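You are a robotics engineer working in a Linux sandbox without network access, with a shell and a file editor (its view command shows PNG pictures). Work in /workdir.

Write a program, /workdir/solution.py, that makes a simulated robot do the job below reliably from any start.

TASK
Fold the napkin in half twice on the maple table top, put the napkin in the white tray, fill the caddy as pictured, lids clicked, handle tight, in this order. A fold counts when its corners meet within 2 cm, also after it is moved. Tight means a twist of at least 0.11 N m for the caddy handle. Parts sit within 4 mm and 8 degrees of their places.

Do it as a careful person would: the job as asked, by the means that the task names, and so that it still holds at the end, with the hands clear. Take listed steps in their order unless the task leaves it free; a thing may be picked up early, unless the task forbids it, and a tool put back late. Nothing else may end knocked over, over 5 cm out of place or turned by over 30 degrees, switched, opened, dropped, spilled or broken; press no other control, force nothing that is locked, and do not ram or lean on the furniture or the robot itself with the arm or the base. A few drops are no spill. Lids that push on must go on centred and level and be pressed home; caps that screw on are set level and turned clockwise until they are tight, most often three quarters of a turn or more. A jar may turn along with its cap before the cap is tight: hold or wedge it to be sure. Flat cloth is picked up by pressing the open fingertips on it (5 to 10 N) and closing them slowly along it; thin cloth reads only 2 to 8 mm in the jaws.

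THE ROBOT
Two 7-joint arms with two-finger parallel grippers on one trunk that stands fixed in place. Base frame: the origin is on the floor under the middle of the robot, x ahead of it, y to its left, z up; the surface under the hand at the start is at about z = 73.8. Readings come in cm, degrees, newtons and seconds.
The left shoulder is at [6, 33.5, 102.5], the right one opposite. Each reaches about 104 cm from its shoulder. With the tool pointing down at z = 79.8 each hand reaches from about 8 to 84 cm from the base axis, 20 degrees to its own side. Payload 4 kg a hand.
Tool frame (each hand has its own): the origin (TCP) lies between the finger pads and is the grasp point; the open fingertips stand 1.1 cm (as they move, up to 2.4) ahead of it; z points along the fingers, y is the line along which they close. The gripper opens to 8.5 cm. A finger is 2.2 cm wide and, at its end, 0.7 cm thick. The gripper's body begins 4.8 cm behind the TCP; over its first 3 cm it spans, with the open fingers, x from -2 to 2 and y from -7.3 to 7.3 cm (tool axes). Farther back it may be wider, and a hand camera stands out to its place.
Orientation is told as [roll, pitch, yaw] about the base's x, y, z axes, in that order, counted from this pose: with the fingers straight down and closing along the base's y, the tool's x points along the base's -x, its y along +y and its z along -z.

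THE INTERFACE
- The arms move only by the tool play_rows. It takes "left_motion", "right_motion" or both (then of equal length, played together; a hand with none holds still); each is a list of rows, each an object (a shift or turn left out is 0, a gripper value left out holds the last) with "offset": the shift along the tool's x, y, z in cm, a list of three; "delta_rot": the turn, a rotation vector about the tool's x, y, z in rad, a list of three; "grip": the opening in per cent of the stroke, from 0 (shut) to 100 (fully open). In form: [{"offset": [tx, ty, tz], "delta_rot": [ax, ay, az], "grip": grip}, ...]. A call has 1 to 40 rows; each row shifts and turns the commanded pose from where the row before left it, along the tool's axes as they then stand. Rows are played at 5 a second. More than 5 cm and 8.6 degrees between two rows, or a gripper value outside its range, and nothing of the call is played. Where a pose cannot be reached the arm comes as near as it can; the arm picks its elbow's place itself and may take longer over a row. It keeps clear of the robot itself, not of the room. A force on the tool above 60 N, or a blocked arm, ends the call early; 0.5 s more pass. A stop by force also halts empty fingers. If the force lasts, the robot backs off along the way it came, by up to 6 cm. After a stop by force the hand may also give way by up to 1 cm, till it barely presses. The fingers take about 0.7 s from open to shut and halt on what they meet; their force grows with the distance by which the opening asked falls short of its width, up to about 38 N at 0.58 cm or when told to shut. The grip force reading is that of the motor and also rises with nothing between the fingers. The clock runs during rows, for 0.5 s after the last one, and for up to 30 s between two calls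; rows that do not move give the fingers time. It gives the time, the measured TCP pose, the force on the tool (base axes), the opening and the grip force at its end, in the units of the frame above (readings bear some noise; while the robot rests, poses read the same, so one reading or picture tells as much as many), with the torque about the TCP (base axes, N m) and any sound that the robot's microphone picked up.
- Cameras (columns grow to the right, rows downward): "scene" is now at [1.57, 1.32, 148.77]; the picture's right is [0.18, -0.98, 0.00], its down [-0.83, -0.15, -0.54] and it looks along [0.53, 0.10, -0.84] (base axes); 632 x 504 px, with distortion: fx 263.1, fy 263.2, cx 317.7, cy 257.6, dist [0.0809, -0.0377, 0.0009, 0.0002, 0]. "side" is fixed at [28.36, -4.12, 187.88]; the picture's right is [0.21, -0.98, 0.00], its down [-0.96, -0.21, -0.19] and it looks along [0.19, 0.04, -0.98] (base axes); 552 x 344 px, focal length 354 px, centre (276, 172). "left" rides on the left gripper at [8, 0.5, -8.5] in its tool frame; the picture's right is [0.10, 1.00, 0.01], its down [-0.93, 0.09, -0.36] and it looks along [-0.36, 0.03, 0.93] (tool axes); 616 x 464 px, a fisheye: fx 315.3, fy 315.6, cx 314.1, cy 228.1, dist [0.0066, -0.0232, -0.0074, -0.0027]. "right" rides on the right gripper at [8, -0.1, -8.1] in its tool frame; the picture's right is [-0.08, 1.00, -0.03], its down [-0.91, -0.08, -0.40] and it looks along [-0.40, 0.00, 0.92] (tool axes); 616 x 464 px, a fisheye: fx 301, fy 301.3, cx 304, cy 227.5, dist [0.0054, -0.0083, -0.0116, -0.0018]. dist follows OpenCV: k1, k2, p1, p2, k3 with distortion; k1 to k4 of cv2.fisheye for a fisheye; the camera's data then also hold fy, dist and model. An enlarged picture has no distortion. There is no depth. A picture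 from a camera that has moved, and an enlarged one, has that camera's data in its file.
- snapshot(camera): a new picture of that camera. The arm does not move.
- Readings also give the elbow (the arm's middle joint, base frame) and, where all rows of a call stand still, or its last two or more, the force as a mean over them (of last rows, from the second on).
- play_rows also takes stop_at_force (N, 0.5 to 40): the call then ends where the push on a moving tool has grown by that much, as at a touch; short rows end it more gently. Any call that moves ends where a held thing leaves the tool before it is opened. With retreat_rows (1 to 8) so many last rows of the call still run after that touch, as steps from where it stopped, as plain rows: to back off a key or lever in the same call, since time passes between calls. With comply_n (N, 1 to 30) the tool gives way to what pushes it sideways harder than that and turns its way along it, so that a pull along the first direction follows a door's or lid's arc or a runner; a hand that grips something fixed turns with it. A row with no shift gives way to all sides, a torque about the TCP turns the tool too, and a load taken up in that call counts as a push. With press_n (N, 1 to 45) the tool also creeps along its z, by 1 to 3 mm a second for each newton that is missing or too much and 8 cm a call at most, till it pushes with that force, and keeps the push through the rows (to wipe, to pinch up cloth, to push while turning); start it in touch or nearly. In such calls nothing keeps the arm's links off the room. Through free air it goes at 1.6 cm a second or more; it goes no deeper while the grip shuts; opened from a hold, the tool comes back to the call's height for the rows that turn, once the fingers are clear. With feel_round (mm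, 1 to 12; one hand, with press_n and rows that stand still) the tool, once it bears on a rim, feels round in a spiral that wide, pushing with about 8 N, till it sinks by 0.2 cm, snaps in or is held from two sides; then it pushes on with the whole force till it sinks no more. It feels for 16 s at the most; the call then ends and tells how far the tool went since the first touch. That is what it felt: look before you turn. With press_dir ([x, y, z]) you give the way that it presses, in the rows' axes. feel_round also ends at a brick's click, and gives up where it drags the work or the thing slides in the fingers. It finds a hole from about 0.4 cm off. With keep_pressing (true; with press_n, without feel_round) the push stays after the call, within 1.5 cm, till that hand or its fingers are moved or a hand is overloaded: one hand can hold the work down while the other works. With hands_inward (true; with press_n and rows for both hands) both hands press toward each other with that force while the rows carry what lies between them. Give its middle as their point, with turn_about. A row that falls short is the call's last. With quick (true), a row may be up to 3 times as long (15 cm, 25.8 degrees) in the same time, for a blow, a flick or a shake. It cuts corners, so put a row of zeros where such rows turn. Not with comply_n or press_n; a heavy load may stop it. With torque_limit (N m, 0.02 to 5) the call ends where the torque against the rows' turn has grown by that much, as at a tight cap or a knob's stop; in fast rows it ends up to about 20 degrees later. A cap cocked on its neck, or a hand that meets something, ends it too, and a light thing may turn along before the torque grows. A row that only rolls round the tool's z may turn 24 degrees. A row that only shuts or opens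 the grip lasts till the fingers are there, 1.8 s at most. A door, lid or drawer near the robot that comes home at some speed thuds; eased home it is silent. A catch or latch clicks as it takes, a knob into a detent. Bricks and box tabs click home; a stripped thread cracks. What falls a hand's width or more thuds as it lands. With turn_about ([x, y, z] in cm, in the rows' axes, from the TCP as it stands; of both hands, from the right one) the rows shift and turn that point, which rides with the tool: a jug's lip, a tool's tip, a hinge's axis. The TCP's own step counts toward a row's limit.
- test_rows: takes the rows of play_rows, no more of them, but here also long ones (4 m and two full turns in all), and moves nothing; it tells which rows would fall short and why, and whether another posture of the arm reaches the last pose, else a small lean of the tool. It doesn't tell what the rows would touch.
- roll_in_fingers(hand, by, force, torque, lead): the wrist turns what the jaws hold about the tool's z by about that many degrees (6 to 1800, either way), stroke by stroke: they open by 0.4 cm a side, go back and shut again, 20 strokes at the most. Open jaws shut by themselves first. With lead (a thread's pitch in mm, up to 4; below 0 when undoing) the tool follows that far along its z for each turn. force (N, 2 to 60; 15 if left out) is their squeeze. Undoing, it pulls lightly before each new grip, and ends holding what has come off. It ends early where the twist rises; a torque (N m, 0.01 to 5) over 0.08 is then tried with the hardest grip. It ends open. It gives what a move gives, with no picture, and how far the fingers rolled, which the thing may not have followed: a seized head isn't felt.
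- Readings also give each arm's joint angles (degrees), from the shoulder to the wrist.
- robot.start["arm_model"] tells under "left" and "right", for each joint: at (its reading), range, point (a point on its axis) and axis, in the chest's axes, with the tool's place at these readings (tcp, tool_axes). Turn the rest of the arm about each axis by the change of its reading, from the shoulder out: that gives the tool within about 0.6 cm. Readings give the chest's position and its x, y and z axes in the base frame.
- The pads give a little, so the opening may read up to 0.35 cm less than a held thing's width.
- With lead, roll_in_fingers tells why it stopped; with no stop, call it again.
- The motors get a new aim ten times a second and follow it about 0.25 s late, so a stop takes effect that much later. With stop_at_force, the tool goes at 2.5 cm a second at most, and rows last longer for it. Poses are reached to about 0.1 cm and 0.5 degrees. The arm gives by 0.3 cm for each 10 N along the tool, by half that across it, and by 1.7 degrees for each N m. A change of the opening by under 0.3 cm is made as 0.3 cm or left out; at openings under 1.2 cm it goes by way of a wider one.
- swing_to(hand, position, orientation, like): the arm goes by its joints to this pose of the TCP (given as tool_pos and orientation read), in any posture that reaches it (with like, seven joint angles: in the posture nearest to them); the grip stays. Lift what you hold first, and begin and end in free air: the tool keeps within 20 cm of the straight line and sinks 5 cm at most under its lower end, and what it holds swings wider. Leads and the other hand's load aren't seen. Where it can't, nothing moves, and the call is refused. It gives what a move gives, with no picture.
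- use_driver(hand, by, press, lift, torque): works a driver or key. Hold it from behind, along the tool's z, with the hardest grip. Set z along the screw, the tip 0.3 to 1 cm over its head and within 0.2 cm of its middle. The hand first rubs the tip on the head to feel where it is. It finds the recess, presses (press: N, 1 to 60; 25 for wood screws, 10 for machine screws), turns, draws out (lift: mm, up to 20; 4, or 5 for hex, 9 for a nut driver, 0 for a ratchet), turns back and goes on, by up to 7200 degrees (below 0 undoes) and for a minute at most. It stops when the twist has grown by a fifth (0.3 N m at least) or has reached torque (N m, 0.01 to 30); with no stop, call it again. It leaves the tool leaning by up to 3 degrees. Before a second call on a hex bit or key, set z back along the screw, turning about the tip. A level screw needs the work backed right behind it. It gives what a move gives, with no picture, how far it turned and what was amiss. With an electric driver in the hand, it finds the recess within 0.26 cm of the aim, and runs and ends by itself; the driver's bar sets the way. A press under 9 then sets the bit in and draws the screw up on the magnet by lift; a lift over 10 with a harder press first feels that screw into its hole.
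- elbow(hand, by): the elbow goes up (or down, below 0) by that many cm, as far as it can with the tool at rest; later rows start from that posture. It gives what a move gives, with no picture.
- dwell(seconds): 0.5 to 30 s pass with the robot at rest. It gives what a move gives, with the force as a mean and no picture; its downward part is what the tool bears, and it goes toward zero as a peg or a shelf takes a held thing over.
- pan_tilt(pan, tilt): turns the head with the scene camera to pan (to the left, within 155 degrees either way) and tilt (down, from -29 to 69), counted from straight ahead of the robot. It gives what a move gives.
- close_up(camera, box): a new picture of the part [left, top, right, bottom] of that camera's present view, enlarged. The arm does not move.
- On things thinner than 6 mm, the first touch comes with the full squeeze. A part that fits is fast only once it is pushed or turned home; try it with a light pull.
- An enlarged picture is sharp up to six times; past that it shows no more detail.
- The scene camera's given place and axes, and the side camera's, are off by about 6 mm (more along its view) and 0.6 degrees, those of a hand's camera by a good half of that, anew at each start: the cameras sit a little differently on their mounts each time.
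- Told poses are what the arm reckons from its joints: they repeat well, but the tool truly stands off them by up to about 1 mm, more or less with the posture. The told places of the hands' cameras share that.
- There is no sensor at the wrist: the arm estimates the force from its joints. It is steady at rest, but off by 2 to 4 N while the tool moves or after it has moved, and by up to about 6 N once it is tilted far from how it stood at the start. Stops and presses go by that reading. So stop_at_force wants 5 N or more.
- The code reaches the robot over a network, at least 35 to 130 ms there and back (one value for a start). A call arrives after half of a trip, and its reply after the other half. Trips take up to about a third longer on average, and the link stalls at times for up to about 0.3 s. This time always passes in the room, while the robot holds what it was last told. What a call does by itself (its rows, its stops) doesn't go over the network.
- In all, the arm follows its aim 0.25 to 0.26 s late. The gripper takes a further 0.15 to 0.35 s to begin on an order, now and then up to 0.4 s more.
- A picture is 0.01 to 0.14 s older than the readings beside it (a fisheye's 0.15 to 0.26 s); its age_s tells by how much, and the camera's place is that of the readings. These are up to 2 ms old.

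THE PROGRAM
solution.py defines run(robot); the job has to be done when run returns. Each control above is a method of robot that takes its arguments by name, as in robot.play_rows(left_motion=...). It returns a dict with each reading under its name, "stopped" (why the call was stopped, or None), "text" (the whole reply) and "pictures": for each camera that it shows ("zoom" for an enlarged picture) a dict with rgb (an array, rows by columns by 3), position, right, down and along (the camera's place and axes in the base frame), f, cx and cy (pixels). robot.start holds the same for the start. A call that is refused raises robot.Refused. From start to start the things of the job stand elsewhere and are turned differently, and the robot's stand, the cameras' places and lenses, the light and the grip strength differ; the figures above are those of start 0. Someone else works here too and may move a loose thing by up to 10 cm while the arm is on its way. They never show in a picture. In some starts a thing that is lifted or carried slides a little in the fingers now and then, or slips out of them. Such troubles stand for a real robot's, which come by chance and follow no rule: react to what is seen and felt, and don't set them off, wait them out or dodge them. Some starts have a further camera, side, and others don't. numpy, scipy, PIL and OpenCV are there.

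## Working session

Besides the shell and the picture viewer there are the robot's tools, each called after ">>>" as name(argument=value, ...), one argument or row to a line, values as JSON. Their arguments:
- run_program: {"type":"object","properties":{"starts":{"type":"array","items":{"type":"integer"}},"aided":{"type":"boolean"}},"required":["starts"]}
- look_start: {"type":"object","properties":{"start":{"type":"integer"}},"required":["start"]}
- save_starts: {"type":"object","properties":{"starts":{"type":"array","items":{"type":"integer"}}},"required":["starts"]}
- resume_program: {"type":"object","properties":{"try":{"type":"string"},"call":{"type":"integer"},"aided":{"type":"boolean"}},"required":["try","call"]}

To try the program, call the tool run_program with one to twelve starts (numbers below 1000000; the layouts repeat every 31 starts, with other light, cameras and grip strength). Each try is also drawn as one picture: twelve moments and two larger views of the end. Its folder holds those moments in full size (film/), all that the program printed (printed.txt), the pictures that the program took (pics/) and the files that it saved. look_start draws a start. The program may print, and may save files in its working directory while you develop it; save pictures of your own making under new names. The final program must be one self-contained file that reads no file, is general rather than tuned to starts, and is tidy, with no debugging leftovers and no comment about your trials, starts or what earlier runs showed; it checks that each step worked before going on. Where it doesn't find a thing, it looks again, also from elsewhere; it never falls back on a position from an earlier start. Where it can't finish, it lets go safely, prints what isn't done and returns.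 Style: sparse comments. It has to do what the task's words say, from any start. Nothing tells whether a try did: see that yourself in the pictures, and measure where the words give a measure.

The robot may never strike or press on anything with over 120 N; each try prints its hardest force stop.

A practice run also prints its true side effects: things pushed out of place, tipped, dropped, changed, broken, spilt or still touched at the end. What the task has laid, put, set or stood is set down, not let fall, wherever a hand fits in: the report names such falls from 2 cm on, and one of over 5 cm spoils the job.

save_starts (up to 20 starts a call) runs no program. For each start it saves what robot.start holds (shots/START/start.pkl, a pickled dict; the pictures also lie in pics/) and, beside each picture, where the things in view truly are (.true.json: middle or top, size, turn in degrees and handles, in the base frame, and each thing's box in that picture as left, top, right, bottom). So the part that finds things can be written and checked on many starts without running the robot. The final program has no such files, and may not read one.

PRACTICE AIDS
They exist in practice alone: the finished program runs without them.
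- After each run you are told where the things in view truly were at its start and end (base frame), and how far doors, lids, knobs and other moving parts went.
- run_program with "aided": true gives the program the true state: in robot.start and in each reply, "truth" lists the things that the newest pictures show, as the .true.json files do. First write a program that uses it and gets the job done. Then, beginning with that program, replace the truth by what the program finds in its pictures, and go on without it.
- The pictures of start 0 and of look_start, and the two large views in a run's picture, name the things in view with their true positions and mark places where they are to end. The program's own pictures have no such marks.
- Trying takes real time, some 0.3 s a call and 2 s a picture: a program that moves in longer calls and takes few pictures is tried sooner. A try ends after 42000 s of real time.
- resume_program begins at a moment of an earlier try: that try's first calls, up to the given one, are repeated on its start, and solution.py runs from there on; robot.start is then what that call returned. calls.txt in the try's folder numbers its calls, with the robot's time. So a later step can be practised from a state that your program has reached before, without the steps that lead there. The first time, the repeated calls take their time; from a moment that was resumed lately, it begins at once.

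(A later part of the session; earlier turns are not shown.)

```bash
cd /workdir && ls && wc -l src/*.py dev/*.py
```

```text
__pycache__
dev
pics
runs
shots
solution.py
src
start0
   180 src/a_geom.py
   176 src/b_robot.py
   163 src/c_sight.py
   227 src/d_find.py
   313 src/e_site.py
   202 src/f_parts.py
   242 src/g_caddy.py
   130 src/h_cloth.py
   489 src/i_napkin.py
    34 dev/base0.py
    12 dev/c1.py
    24 dev/c2.py
    37 dev/c3.py
    19 dev/c4.py
    26 dev/c5.py
    11 dev/calls.py
    85 dev/cloth0.py
    27 dev/d1.py
   107 dev/devlib.py
    27 dev/e1.py
    26 dev/e10.py
    15 dev/e11.py
    16 dev/e12.py
    18 dev/e13.py
    22 dev/e14.py
    19 dev/e2.py
    12 dev/e3.py
    19 dev/e4.py
    17 dev/e5.py
    17 dev/e6.py
    22 dev/e7.py
    18 dev/e8.py
    24 dev/e9.py
    16 dev/fk.py
     4 dev/last.py
    17 dev/mont.py
    14 dev/n1.py
    14 dev/n2.py
    21 dev/n3.py
    12 dev/n4.py
    12 dev/n5.py
    22 dev/off.py
    19 dev/p1.py
    13 dev/p2.py
    11 dev/p3.py
    19 dev/p4.py
    12 dev/pv.py
    42 dev/space.py
    22 dev/states.py
     8 dev/t1.py
     9 dev/t2.py
     6 dev/t3.py
     5 dev/t4.py
     6 dev/t5.py
    13 dev/t6.py
    23 dev/t7.py
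     8 dev/tail.py
     6 dev/truth.py
  3130 total
```

```bash
cd /workdir && cat src/i_napkin.py
```

```text
TRAIL, LEAD = 10., 0.6

Pinch = collections.namedtuple('Pinch', 'xy closing gap force anchored')
Hold = collections.namedtuple('Hold', 'worth pinch inward')
Takeup = collections.namedtuple('Takeup', 'cost pinches stances')
Station = collections.namedtuple('Station', 'xy height yaw span pitch')


class Missed(Trouble):
    """A pinch came up empty."""


def crowding(arms, options, gaps):
    """A cost for each pairing of the two arms' stances, for hands or forearms that come too near each other."""
    hands, forearms = [], []
    for arm, stances, gap in zip(arms, options, gaps):
        hands.append(np.array([pos + hand_balls(gap)[:, :3] @ R.T for _, pos, R in stances]))
        forearms.append(np.array([np.linspace(arm.shoulder, pos - WRIST * R[:, 2], 16) for _, pos, R in stances]))
    hands, forearms = (np.linalg.norm(a[:, None, :, None] - b[None, :, None], axis=-1) for a, b in (hands, forearms))
    radii = hand_balls(0)[:, 3]
    return 30 * np.maximum(0, 3 - (hands - radii - radii[:, None]).min((2, 3))) + 12 * np.maximum(0, 15 - forearms.min((2, 3)))


def holds_cloth(arm, least=0.04):
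    return least <= arm.gap < 2.5


def closing_rows(arm, pinch, until):
    """Rows that close the fingers slowly; an anchored pinch leaves the finger on its closing side in place."""
    count = max(1, int((arm.gap - until) / 0.5))
    step = arm.axes.T @ at(way(pinch.closing), 0) * pinch.anchored * (arm.gap - until) / 2 / count
    gaps = np.linspace(min(arm.gap, STROKE), until, count + 1)[1:]
    rows = [{'grip': 100 * gap / STROKE, 'offset': (step * bool(i) + [0.01 * (-1) ** i, 0, 0]).tolist()}
            for i, gap in enumerate([*gaps, until])]
    return [{}, *rows, {'grip': 100 * until / STROKE}]


class Draper:
    """Pinches the cloth with one hand or both, carries it and lays it down.

    A station gives the point between the hands, the way they face, their distance and their forward lean.
    """

    def __init__(self, site):
        self.site, self.bot = site, site.bot
        self.held, self.steady = {}, []
        self.station = None

    def pinch_stances(self, arm, pinch, spin, goal):
        site = self.site
        yaws, leans = tilted([pinch.closing + 90, pinch.closing - 90], range(-50, 51, 5))
        points = at(pinch.xy, site.table.z) + np.outer(1.1 * np.abs(tool(yaws, leans)[:, 2, 0]), UP)
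        stances = []
        for cost, pos, R in site.stances(arm, points, tip_reach(pinch.gap), yaws, leans, pinch.gap, ['napkin']):
            roll = arm.roll_of(pos, R) + spin - wrap(arm.bearing(goal, turn(UP, spin) @ R) - arm.bearing(pos, R))
            stances.append(Stance(cost + 3 * max(0, abs(roll) - 135) + 2 * max(0, norm(goal - arm.shoulder[:2]) - 55), pos, R))
        return stances

    def plan(self, pinches, goal, spin=0.):
        """The best stances for these hands' pinches. Two hands are to end side by side at the goal, one turned by spin."""
        arms = self.bot.arms
        if all(arm in pinches or arm in self.held for arm in arms):
            left, right = (pinches[arm].xy if arm in pinches else arm.tip[:2] for arm in arms)
            spin = wrap(self.site.table.yaw + 90 - heading(left - right))
        options = [self.pinch_stances(arm, pinches[arm], spin, goal) if arm in pinches else [Stance(0, arm.pos, arm.axes)]
                   for arm in arms]
        costs = np.add.outer(*([stance.cost for stance in stances] for stances in options))
        costs += crowding(arms, options, [pinches.get(arm, arm).gap for arm in arms])
        best = np.unravel_index(costs.argmin(), costs.shape)
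        return Takeup(costs.min() + 2 * max(0, abs(spin) - 95) * (len(pinches) + len(self.held) - 1), pinches,
                      {arm: stances[i] for arm, stances, i in zip(arms, options, best) if arm in pinches})

    def approach(self, plan):
        site = self.site
        for arm, (_, pos, R) in plan.stances.items():
            aside = 3 * arm.side * site.table.leftward * (len(plan.stances) - 1)
            site.travel(arm, arm.within_reach(pos + at(aside, 9), R), R, plan.pinches[arm].gap)
        self.hover(plan, 6)

    def hover(self, plan, height):
        self.bot.move_both({arm: (pos + height * UP + R[:, 2] * (tip_reach(plan.pinches[arm].gap) - tip_reach(arm.gap)), R)
                            for arm, (_, pos, R) in plan.stances.items()}, speed=1.5)

    def pleat(self, plan, until):
        """Press the fingertips on the cloth and close them slowly to this opening."""
        self.hover(plan, 0.5)
        force = max(pinch.force for pinch in plan.pinches.values())
        for _ in range(5):
            if not self.bot.play({arm: closing_rows(arm, pinch, until) for arm, pinch in plan.pinches.items()}, press_n=force):
                break

    def pinch(self, plan, facing=None):
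        """Take hold of the topmost layer."""
        self.approach(plan)
        self.pleat(plan, 0.)
        self.hold(plan, facing)

    def gather(self, plan):
        """Take hold of two layers: push them up into a ridge and grip its crest, so that neither slides on the other."""
        self.approach(plan)
        for height, grips in ((1.2, [94, 94]), (2.2, [35, 24, 18, 12, 6, 0, 0])):
            self.pleat(plan, 4.)
            self.hover(plan, height)
            self.bot.play({arm: [{'grip': grip} for grip in grips] for arm in plan.stances})
        self.hold(plan)

    def hold(self, plan, facing=None):
        log('pinched', round(plan.cost), [(arm.name, self.site.table.local(p.xy).round(1), arm.gap) for arm, p in plan.pinches.items()])  # DEV
        if not all(holds_cloth(arm, 0.09) for arm in plan.stances):
            self.let_go(plan.stances, 0)
            raise Missed('the fingers did not catch the napkin')
        tips = np.array([arm.tip for arm in self.bot.arms if arm in self.held or arm in plan.stances])
        across = (tips[0] - tips[-1])[:2]
        yaw = heading(across) - 90 if len(tips) == 2 else facing
        self.station = Station(tips.mean(0)[:2], tips[:, 2].max() - self.site.table.z, yaw, norm(across), 0.)
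        self.steady = list(self.held)
        self.held.update({arm: turn(UP, -yaw) @ arm.axes for arm in plan.stances})

    def check_hold(self):
        if not all(holds_cloth(arm) for arm in self.held):
            raise Trouble('the fingers do not hold the napkin')

    def pose(self, arm, station):
        site = self.site
        xy = station.xy + arm.side * station.span / 2 * way(station.yaw + 90)
        posts = site.posts(['napkin'])
        below = posts[np.linalg.norm(posts[:, :2] - xy, axis=1) < posts[:, 2] + 1.8, 3]
        pitches = np.arange(-40, 62, 2)
        yaw = site.table.yaw if arm in self.steady else station.yaw
        poses = [yaw_and_lean(turn(UP, yaw) @ turn([0, -1, 0], pitch) @ self.held[arm]) for pitch in pitches]
        stances = site.stances(arm, at(xy, site.level(max([station.height, *below + 1.2]))), tip_reach(0),
                               *map(np.array, zip(*poses)), 0, ['napkin'])
        return stances[np.argmin([s.cost for s in stances] + 1.5 * np.abs(pitches - station.pitch))][1:]

    def carry(self, *changes, speed=2.5):
        """Pass through stations, each given by what differs from the one before."""
        poses = {arm: [(arm.pos, arm.axes)] for arm in self.held}
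        for change in changes:
            start, end = self.station, self.station._replace(**change)
            end = end._replace(yaw=start.yaw + wrap(end.yaw - start.yaw))
            legs = int(abs(end.yaw - start.yaw) / 15) + 1
            for share in np.arange(1, legs + 1) / legs:
                self.station = Station(*(a + share * (b - a) for a, b in zip(start, end)))
                goals = {arm: (*self.pose(arm, self.station), poses[arm][-1]) for arm in self.held}
                count = max(len(arm.path(*goal, speed=speed)) for arm, goal in goals.items())
                for arm, goal in goals.items():
                    poses[arm] += arm.path(*goal, rows=count)
        for _ in range(4):
            if not self.bot.play({arm: arm.rows(track[1:] or track) for arm, track in poses.items()}):
                break
            self.check_hold()
            done = np.argmin(sum(np.array([norm(pos - arm.pos) for pos, _ in track]) for arm, track in poses.items()))
            poses = {arm: track[done:] for arm, track in poses.items()}
        self.check_hold()
        log('carried', [(round(norm(arm.pos - t[-1][0]), 1), round(angle_between(arm.axes, t[-1][1]))) for arm, t in poses.items()]) if any(norm(arm.pos - t[-1][0]) > 0.7 for arm, t in poses.items()) else 0  # DEV

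    def stretch(self, most):
        """Draw the left hand away until the resting right hand feels the cloth pull."""
        left, right = self.bot.arms
        apart, rest = unit(left.tip - right.tip), right.force
        for _ in range(10):
            pull, left_over = (right.force - rest) @ apart, most - norm(left.tip - right.tip)
            if pull > 0.6 or left_over < 0.2:
                break
            if left_over > 3:
                left.shift(apart * left_over, speed=0.3, stop_at_force=5)
            else:
                left.shift(apart * 0.3)
        log('stretched %.1f -> %.1f pull %.1f' % (self.station.span, norm(left.tip - right.tip), pull), _)  # DEV
        if pull > 2:
            left.shift(apart * (1 - pull) / 12)
        self.station = self.station._replace(xy=(left.tip + right.tip)[:2] / 2, span=norm(left.tip - right.tip))

    def hang(self, side, length):
        """Lift the cloth and let it hang down before the table's front edge."""
        table = self.site.table
        low = max(4, self.station.height)
        self.carry(dict(height=low, span=max(0, self.station.span - 0.3)), speed=min(low / 4, 2.5))
        self.carry(dict(height=max(low, length / 2)), dict(height=length, yaw=table.yaw, xy=table.spot(12, side)),
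                   dict(height=length + 1, xy=table.spot(-5, side)))

    def drag_in(self, side, goal, height):
        """Draw the hanging cloth over the table's edge, which keeps its end from folding under."""
        table = self.site.table
        self.carry(dict(xy=table.spot(-5, side), height=5))
        self.carry(dict(xy=table.spot(0, side), height=4.5, pitch=-10), dict(xy=table.spot(6, side), height=min(height + 1, 4.5), pitch=-25),
                   dict(xy=goal, height=height, pitch=-30), speed=1.5)

    def let_go(self, arms, ahead):
        arms = list(arms)
        self.held = {arm: axes for arm, axes in self.held.items() if arm not in arms}
        self.bot.play({arm: [{'grip': min(100, 35 + 12 * arm.gap)}, {}] for arm in arms})
        for step, speed in ((at(ahead * way(self.station.yaw if ahead else 0), 2), 1), (8 * UP, 2.5)):
            self.bot.move_both({arm: (arm.within_reach(arm.pos + step, arm.axes), None) for arm in arms}, speed=speed)
        self.site.park(*arms)

    def lay_down(self, ahead=2.5):
        self.carry(dict(height=1.5), speed=1.5)
        self.let_go(self.held, ahead)


class Folder:
    """Spreads the napkin, folds it twice and lays it in the tray."""

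    def __init__(self, picker):
        self.picker, self.site, self.draper = picker, picker.site, Draper(picker.site)
        self.hidden = self.site.cloth.spots[::40]
        self.misses = []

    def lane(self):
        """How far from the table's end the spread napkin best fits between the caddy and the tray."""
        site, table = self.site, self.site.table
        posts = site.posts(['napkin', *site.parts])
        depth, side = table.local(posts).T
        middles = np.arange(table.local(site.caddy.xy)[1], table.local(site.tray.xy)[1], 0.5)
        overlap = np.maximum(0, NAPKIN / 2 + 2.5 + posts[:, 2] - np.abs(side - middles[:, None]))
        return middles[np.argmin((overlap * np.interp(depth, [18, 24, 34, 40], [2, 0.8, 0.6, 0])).max(1) - 0.001 * middles)]

    def strays(self):
        """The parts that lie in the napkin's way."""
        table, limit = self.site.table, self.lane() - NAPKIN / 2 - 4
        return [name for name, part in self.site.parts.items()
                if any(depth < 40 and side > limit for depth, side in table.local(part_posts(name[0], part.xy, part.yaw)))]

    def put_aside(self, name):
        table, limit = self.site.table, self.lane() - NAPKIN / 2 - (7 if name[0] == 'shaker' else 5)

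        def wanted(spots):
            side = table.local(spots)[:, 1]
            return -20 * np.maximum(0, side - limit) - 0.05 * side

        xy, yaw = self.picker.free_spot(name, wanted)
        self.picker.move(name, xy, [yaw, yaw + 180] if name == HANDLE else None)

    def clear_lane(self):
        """Move the parts aside that can be gripped; true when none is left in the way or hidden."""
        site, picker = self.site, self.picker
        for _ in range(12):
            costs = {name: min(grip.cost for grip in picker.grips(name, site.parts[name])) for name in self.strays()}
            log('strays', {title(n): round(c) for n, c in costs.items()}) if costs else 0  # DEV
            if not costs or min(costs.values()) > 70:
                break
            picker.persist(self.put_aside, min(costs, key=costs.get))
        return not self.strays() and (len(site.parts) == 2 * len(WELLS) + 1 or len(self.hidden) < 8)

    def is_free(self, spots):
        site = self.site
        return ((site.room(np.c_[spots, np.full(len(spots), site.table.z)], 0., ['napkin']) > 0.8)
                & ~site.in_tray(spots, 0.) & (site.table.local(spots)[:, 0] > 1.8))

    def tips(self):
        """Pinches across the cloth's outermost points, the thinnest being worth the most."""
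        cloth, tips = self.site.cloth, []
        spots = cloth.footprint()[::5]
        free = spots[self.is_free(spots)]
        for end in free[np.unique(np.argmax(free @ way(np.arange(0, 360, 15)), axis=0))] if len(free) else []:
            xy = free[np.linalg.norm(free - end, axis=1) < 5.5].mean(0)
            area = 5 * cloth.cell ** 2 * np.sum(np.linalg.norm(spots - end, axis=1) < 6)
            if all(norm(xy - other.pinch.xy) > 1 for other in tips):
                tips.append(Hold(35 - area, Pinch(xy, heading(end - xy) + 90, 4.5, 10, False), heading(xy - end)))
        return tips

    def hem_pinch(self, index, toward=None):
        border = self.site.cloth.border
        yaw = border.yaw[index]
        closing = yaw if toward is None else toward + wrap(yaw - toward, 180)
        return Pinch(border.xy[index] + 0.8 * way(yaw + 90), closing, 3.6, 10, toward is not None)

    def corner_hold(self, corner, edge):
        """A pinch on one of a corner's hems, far enough from the corner to leave that uncreased."""
        border, toward = self.site.cloth.border, corner.yaw + 90 * edge
        index = np.linalg.norm(border.xy - corner.xy - 4 * way(toward), axis=1).argmin()
        return Hold(20 + 60 * border.plainness[index], self.hem_pinch(index, toward), corner.yaw + 45)

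    def holds(self, holder):
        """Where to pinch next: best at a corner next to the one that is held, else at the cloth's trailing end."""
        cloth, border = self.site.cloth, self.site.cloth.border
        plain = ndimage.minimum_filter1d(border.plainness, 3, mode='wrap')
        holds = self.tips() + [Hold(30 * plain[index] - 5, self.hem_pinch(index), border.yaw[index] + 90)
                               for index in np.flatnonzero(plain > 0.55)]
        for corner, edge in itertools.product(cloth.corners, (0, 1)):
            hold = self.corner_hold(corner, edge)
            if holder and 18 < norm(holder.tip - at(corner.xy, self.site.table.z)) < 33:
                askew = abs(wrap(heading(holder.tip[:2] - corner.xy) - corner.yaw - 90 * (1 - edge)))
                hold = hold._replace(worth=hold.worth + np.interp(askew, [20, 45], [60, 0]))
            holds.append(hold)
        spots = np.reshape([hold.pinch.xy for hold in holds], (-1, 2))
        flaws = sum(40 * (np.linalg.norm(spots - miss, axis=1) < 2.5) for miss in self.misses) + 300 * ~self.is_free(spots)
        if holder:
            flaws = flaws + 2.5 * self.site.table.local(spots)[:, 0] + np.abs(np.linalg.norm(spots - holder.tip[:2], axis=1) - 27)
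        return sorted((hold._replace(worth=hold.worth - flaw) for hold, flaw in zip(holds, flaws)), key=lambda hold: -hold.worth)

    def plan(self, left, right):
        return self.draper.plan(dict(zip(self.site.bot.arms, (left, right))), self.site.table.spot(8, self.lane()))

    def take_corner(self):
        """Pinch the napkin with a free hand, which is given back."""
        site, draper, goal = self.site, self.draper, self.site.table.spot(8, self.lane())
        holder, self.misses = next(iter(draper.held), None), []
        for force in (10, 16, 16, 16):
            options = []
            for hold, arm in itertools.product(self.holds(holder), [holder.other] if holder else site.bot.arms):
                if all(-hold.worth < option[0] for option in options):
                    facing = site.table.yaw + np.clip(wrap(hold.inward + 90 * arm.side - site.table.yaw), -90, 90)
                    plan = draper.plan({arm: hold.pinch._replace(force=force)}, goal, site.table.yaw - facing)
                    options.append((plan.cost - hold.worth, arm, plan, facing))
            cost, arm, plan, facing = min(options, key=lambda option: option[0], default=[np.inf] * 4)
            if cost > 250:
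                break
            log('take', round(cost), plan.pinches[arm][2:])  # DEV
            try:
                draper.pinch(plan, facing)
                return arm
            except Missed:
                self.misses.append(plan.pinches[arm].xy)
                self.glance() if holder else self.look()
        raise Trouble('the napkin offers no hold')

    def take_hem(self):
        """Pinch two neighbouring corners at once, where they lie free."""
        if self.site.cloth.near_corners():
            first, second = self.site.cloth.near_corners()
            pinches = [self.corner_hold(first, 1).pinch, self.corner_hold(second, 0).pinch]
            plan = min(self.plan(*pinches), self.plan(*pinches[::-1]), key=lambda plan: plan.cost)
            if plan.cost < 120 and self.is_free(np.array([pinch.xy for pinch in pinches])).all():
                with contextlib.suppress(Missed):
                    self.draper.pinch(plan)
        return bool(self.draper.held)

    def drape(self, first=0., last=0.):
        """Let the napkin hang, taut if both hands hold it, and draw it along the lane until all of it is on the table."""
        table, draper, lane = self.site.table, self.draper, self.lane()
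        if len(draper.held) == 1:
            depth, height = 30, 16
            draper.hang(lane + first, 44)
        else:
            draper.hang(lane - 14 + draper.station.span / 2, 35)
            draper.stretch(31)
            depth, height = 26, 3
        draper.drag_in(lane + first, table.spot(depth, lane + last), height)
        for _ in range(5):
            self.glance()
            tail = table.local(self.site.cloth.spots)[:, 0].min()
            if tail > 2.5:
                break
            pull = 4 - tail if tail > 1 else 5
            depth, height = min(depth + pull, 31), height + max(0, depth + pull - 31) / 0.7
            draper.carry(dict(xy=table.spot(depth, lane + last), height=height), speed=1.5)

    def shift_aside(self):
        """Lay the napkin out lengthwise, off the parts that it hides or crowds."""
        site, table, lane = self.site, self.site.table, self.lane()
        avoid = np.vstack([self.hidden] + [site.parts[name].xy for name in self.strays()] * 100)

        def covers(sides):
            start, end = table.spot(4, lane + sides[0]), table.spot(33, lane + sides[1])
            return np.sum(np.abs((avoid - start) @ perp(unit(end - start))) < 9)

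        self.take_corner()
        self.drape(*min(itertools.product((0, -9, 9), (11, 0, -10)), key=covers))
        self.draper.lay_down()

    def open_up(self):
        """Pass the napkin from hand to hand, each taking its trailing corner, until it hangs open."""
        draper, arm = self.draper, self.site.bot.left
        if not self.take_hem():
            arm = self.take_corner()
        for _ in range(5):
            self.drape(0, 6 * arm.side * (len(draper.held) == 1))
            if len(draper.held) == 2:
                if self.site.cloth.near_corners():
                    break
                draper.let_go([arm.other], 0)
            arm = self.take_corner()
        else:
            self.drape()
        draper.lay_down()

    def first_crease(self):
        """Where to take the napkin by its midline, if it lies flat. The lower layer is left a little the wider."""
        cloth, options = self.site.cloth, []
        corners = cloth.near_corners() if cloth.area > 0.74 * NAPKIN ** 2 else ()
        ends = [[(inset, *cloth.locate(corner, np.array([inset, NAPKIN / 2])[::order])) for inset in (3, 4, 6)]
                for corner, order in zip(corners, (1, -1))]
        for (inset_a, a, clear_a), (inset_b, b, clear_b) in [*itertools.product(*ends), *itertools.product(*ends[::-1])] if ends else []:
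            if min(clear_a, clear_b) > 0.35 and abs(norm(a - b) + inset_a + inset_b - NAPKIN) < 2:
                back = heading(a - b) + 90
                plan = self.plan(*(Pinch(xy + LEAD / 2 * way(back), back, 4., 10, False) for xy in (a, b)))
                options.append((plan.cost + 5 * (abs(inset_a - 4) + abs(inset_b - 4)) - 40 * (clear_a + clear_b), plan))
        log('creases', [[round(e[2], 2) for e in end] for end in ends], sorted(round(o[0]) for o in options)[:2]) if ends else 0  # DEV
        return min((option for option in options if option[0] < 160), key=lambda option: option[0], default=(0, None))[1]

    def second_crease(self):
        """Where to take the strip by its middle: the left hand at the crease, the right at the open side."""
        cloth = self.site.cloth
        middle, yaw, _, width = cloth.box()
        yaw = self.site.table.yaw + 90 + wrap(yaw - self.site.table.yaw - 90, 180)
        along, across = ((cloth.spots - middle) @ way(yaw + np.array([0, 90]))).T
        edges = across[np.abs(along) < 4]
        a, b = (middle + spun((along[np.abs(across - 0.75 * offset) < 1.5].mean(), offset), yaw)
                for offset in (np.percentile(edges, 1) + 4, np.percentile(edges, 99) - 2.5))
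        return self.plan(*(Pinch(xy, heading(a - b) + 90, 8., 8, False) for xy in (a, b)))

    def fold(self):
        """Lift the cloth by its crease, so that the halves fall together, and draw it back onto the table."""
        draper, lane = self.draper, self.lane()
        draper.hang(lane, 16.5)
        draper.stretch(draper.station.span + 2.5)
        hanging(self.site)  # DEV
        draper.drag_in(lane, self.site.table.spot(18.5, lane), 1.5)
        draper.lay_down()
        self.look()

    def fold_once(self):
        self.draper.pinch(self.spread())
        self.fold()

    def fold_again(self):
        self.draper.gather(self.second_crease())
        self.fold()

    def tow_track(self, start, middle, facing):
        """The hand's places, with the trailing napkin's headings, that leave the napkin square in the tray."""
        site, tray, tracks = self.site, self.site.tray, []
        askew = wrap(heading(start - middle) - facing)
        for way_in, aside, run_up in itertools.product(tray.yaw + askew + np.arange(45, 360, 90), (-20, -10, 0, 10, 20), (8, 14, 20)):
            via, end = tray.xy - run_up * way(way_in + aside), tray.xy + (norm(start - middle) - 1.) * way(way_in)
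            tail, track = start - TRAIL * unit(start - middle), []
            for xy in np.vstack([np.linspace(start, via, 12)[1:], np.linspace(via, end, 12)[1:]]):
                tail = xy - TRAIL * unit(xy - tail)
                track.append((xy, heading(xy - tail)))
            middles = np.array([at(xy - norm(start - middle) * way(yaw), site.table.z) for xy, yaw in track])
            room = min(site.room(middles, 0., ['napkin', 'tray']).min(), site.table.local(middles)[:, 0].min())
            turns = np.abs(wrap(np.diff([heading(start - middle), heading(via - start), heading(end - via)])))
            tracks.append((3 * abs(wrap(track[-1][1] - way_in)) + np.sum(turns ** 2) / 150 + 8 * max(0, 12 - room), track))
        return [(xy, yaw - askew) for xy, yaw in min(tracks, key=lambda track: track[0])[1]]

    def into_tray(self):
        """Take the folded napkin by its closed corner and tow it over the rim into the tray."""
        site, draper, cloth = self.site, self.draper, self.site.cloth
        middle, yaw, _, _ = cloth.box()
        facing = site.table.yaw + wrap(yaw - site.table.yaw, 90) + 45
        point = cloth.spots[np.argmax(cloth.spots @ way(facing))]
        pinch = Pinch(point - 3.2 * way(facing), facing + 90, 5., 9, False)
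        track = self.tow_track(pinch.xy, middle, facing)
        plans = [draper.plan({arm: pinch}, site.tray.xy, wrap(track[-1][1] - facing)) for arm in site.bot.arms]
        draper.pinch(min(plans, key=lambda plan: plan.cost), facing)
        draper.carry(dict(height=2.5, pitch=-15), speed=1)
        draper.carry(*(dict(xy=xy, yaw=yaw, height=5, pitch=-30) for xy, yaw in track[:-2]), speed=1.5)
        draper.carry(dict(xy=track[-1][0], yaw=track[-1][1], height=1.5, pitch=-20), speed=1)
        draper.lay_down(1.5)
        self.look()

    def look(self):
        self.site.survey()
        self.hidden = self.hidden[self.site.cloth.read(self.site.cloth.mask, self.hidden) > 0.5]
        snapshot(self.site)  # DEV

    def glance(self):
        self.site.look_at_cloth(self.site.table.spot(17, self.lane()))
        snapshot(self.site)  # DEV

    def spread(self):
        """Open the napkin up until it lies flat; gives the hold for the first fold."""
        for _ in range(4):
            is_clear = self.clear_lane()
            plan = self.first_crease()
            if plan:
                return plan
            try:
                self.open_up() if is_clear else self.shift_aside()
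            except Trouble as trouble:
                log(trouble)  # DEV
                self.put_back()
            self.look()
        raise Trouble('the napkin does not come to lie flat')

    def put_back(self):
        """After a mishap: lay down what is still held."""
        draper, table = self.draper, self.site.table
        draper.held = {arm: axes for arm, axes in draper.held.items() if holds_cloth(arm)}
        for arm in self.site.bot.arms:
            if arm not in draper.held:
                self.site.park(arm)
        if draper.held:
            draper.carry(dict(height=30), dict(xy=table.spot(24, self.lane()), span=0), dict(xy=table.spot(30, self.lane()), height=4))
            draper.lay_down(0)
```

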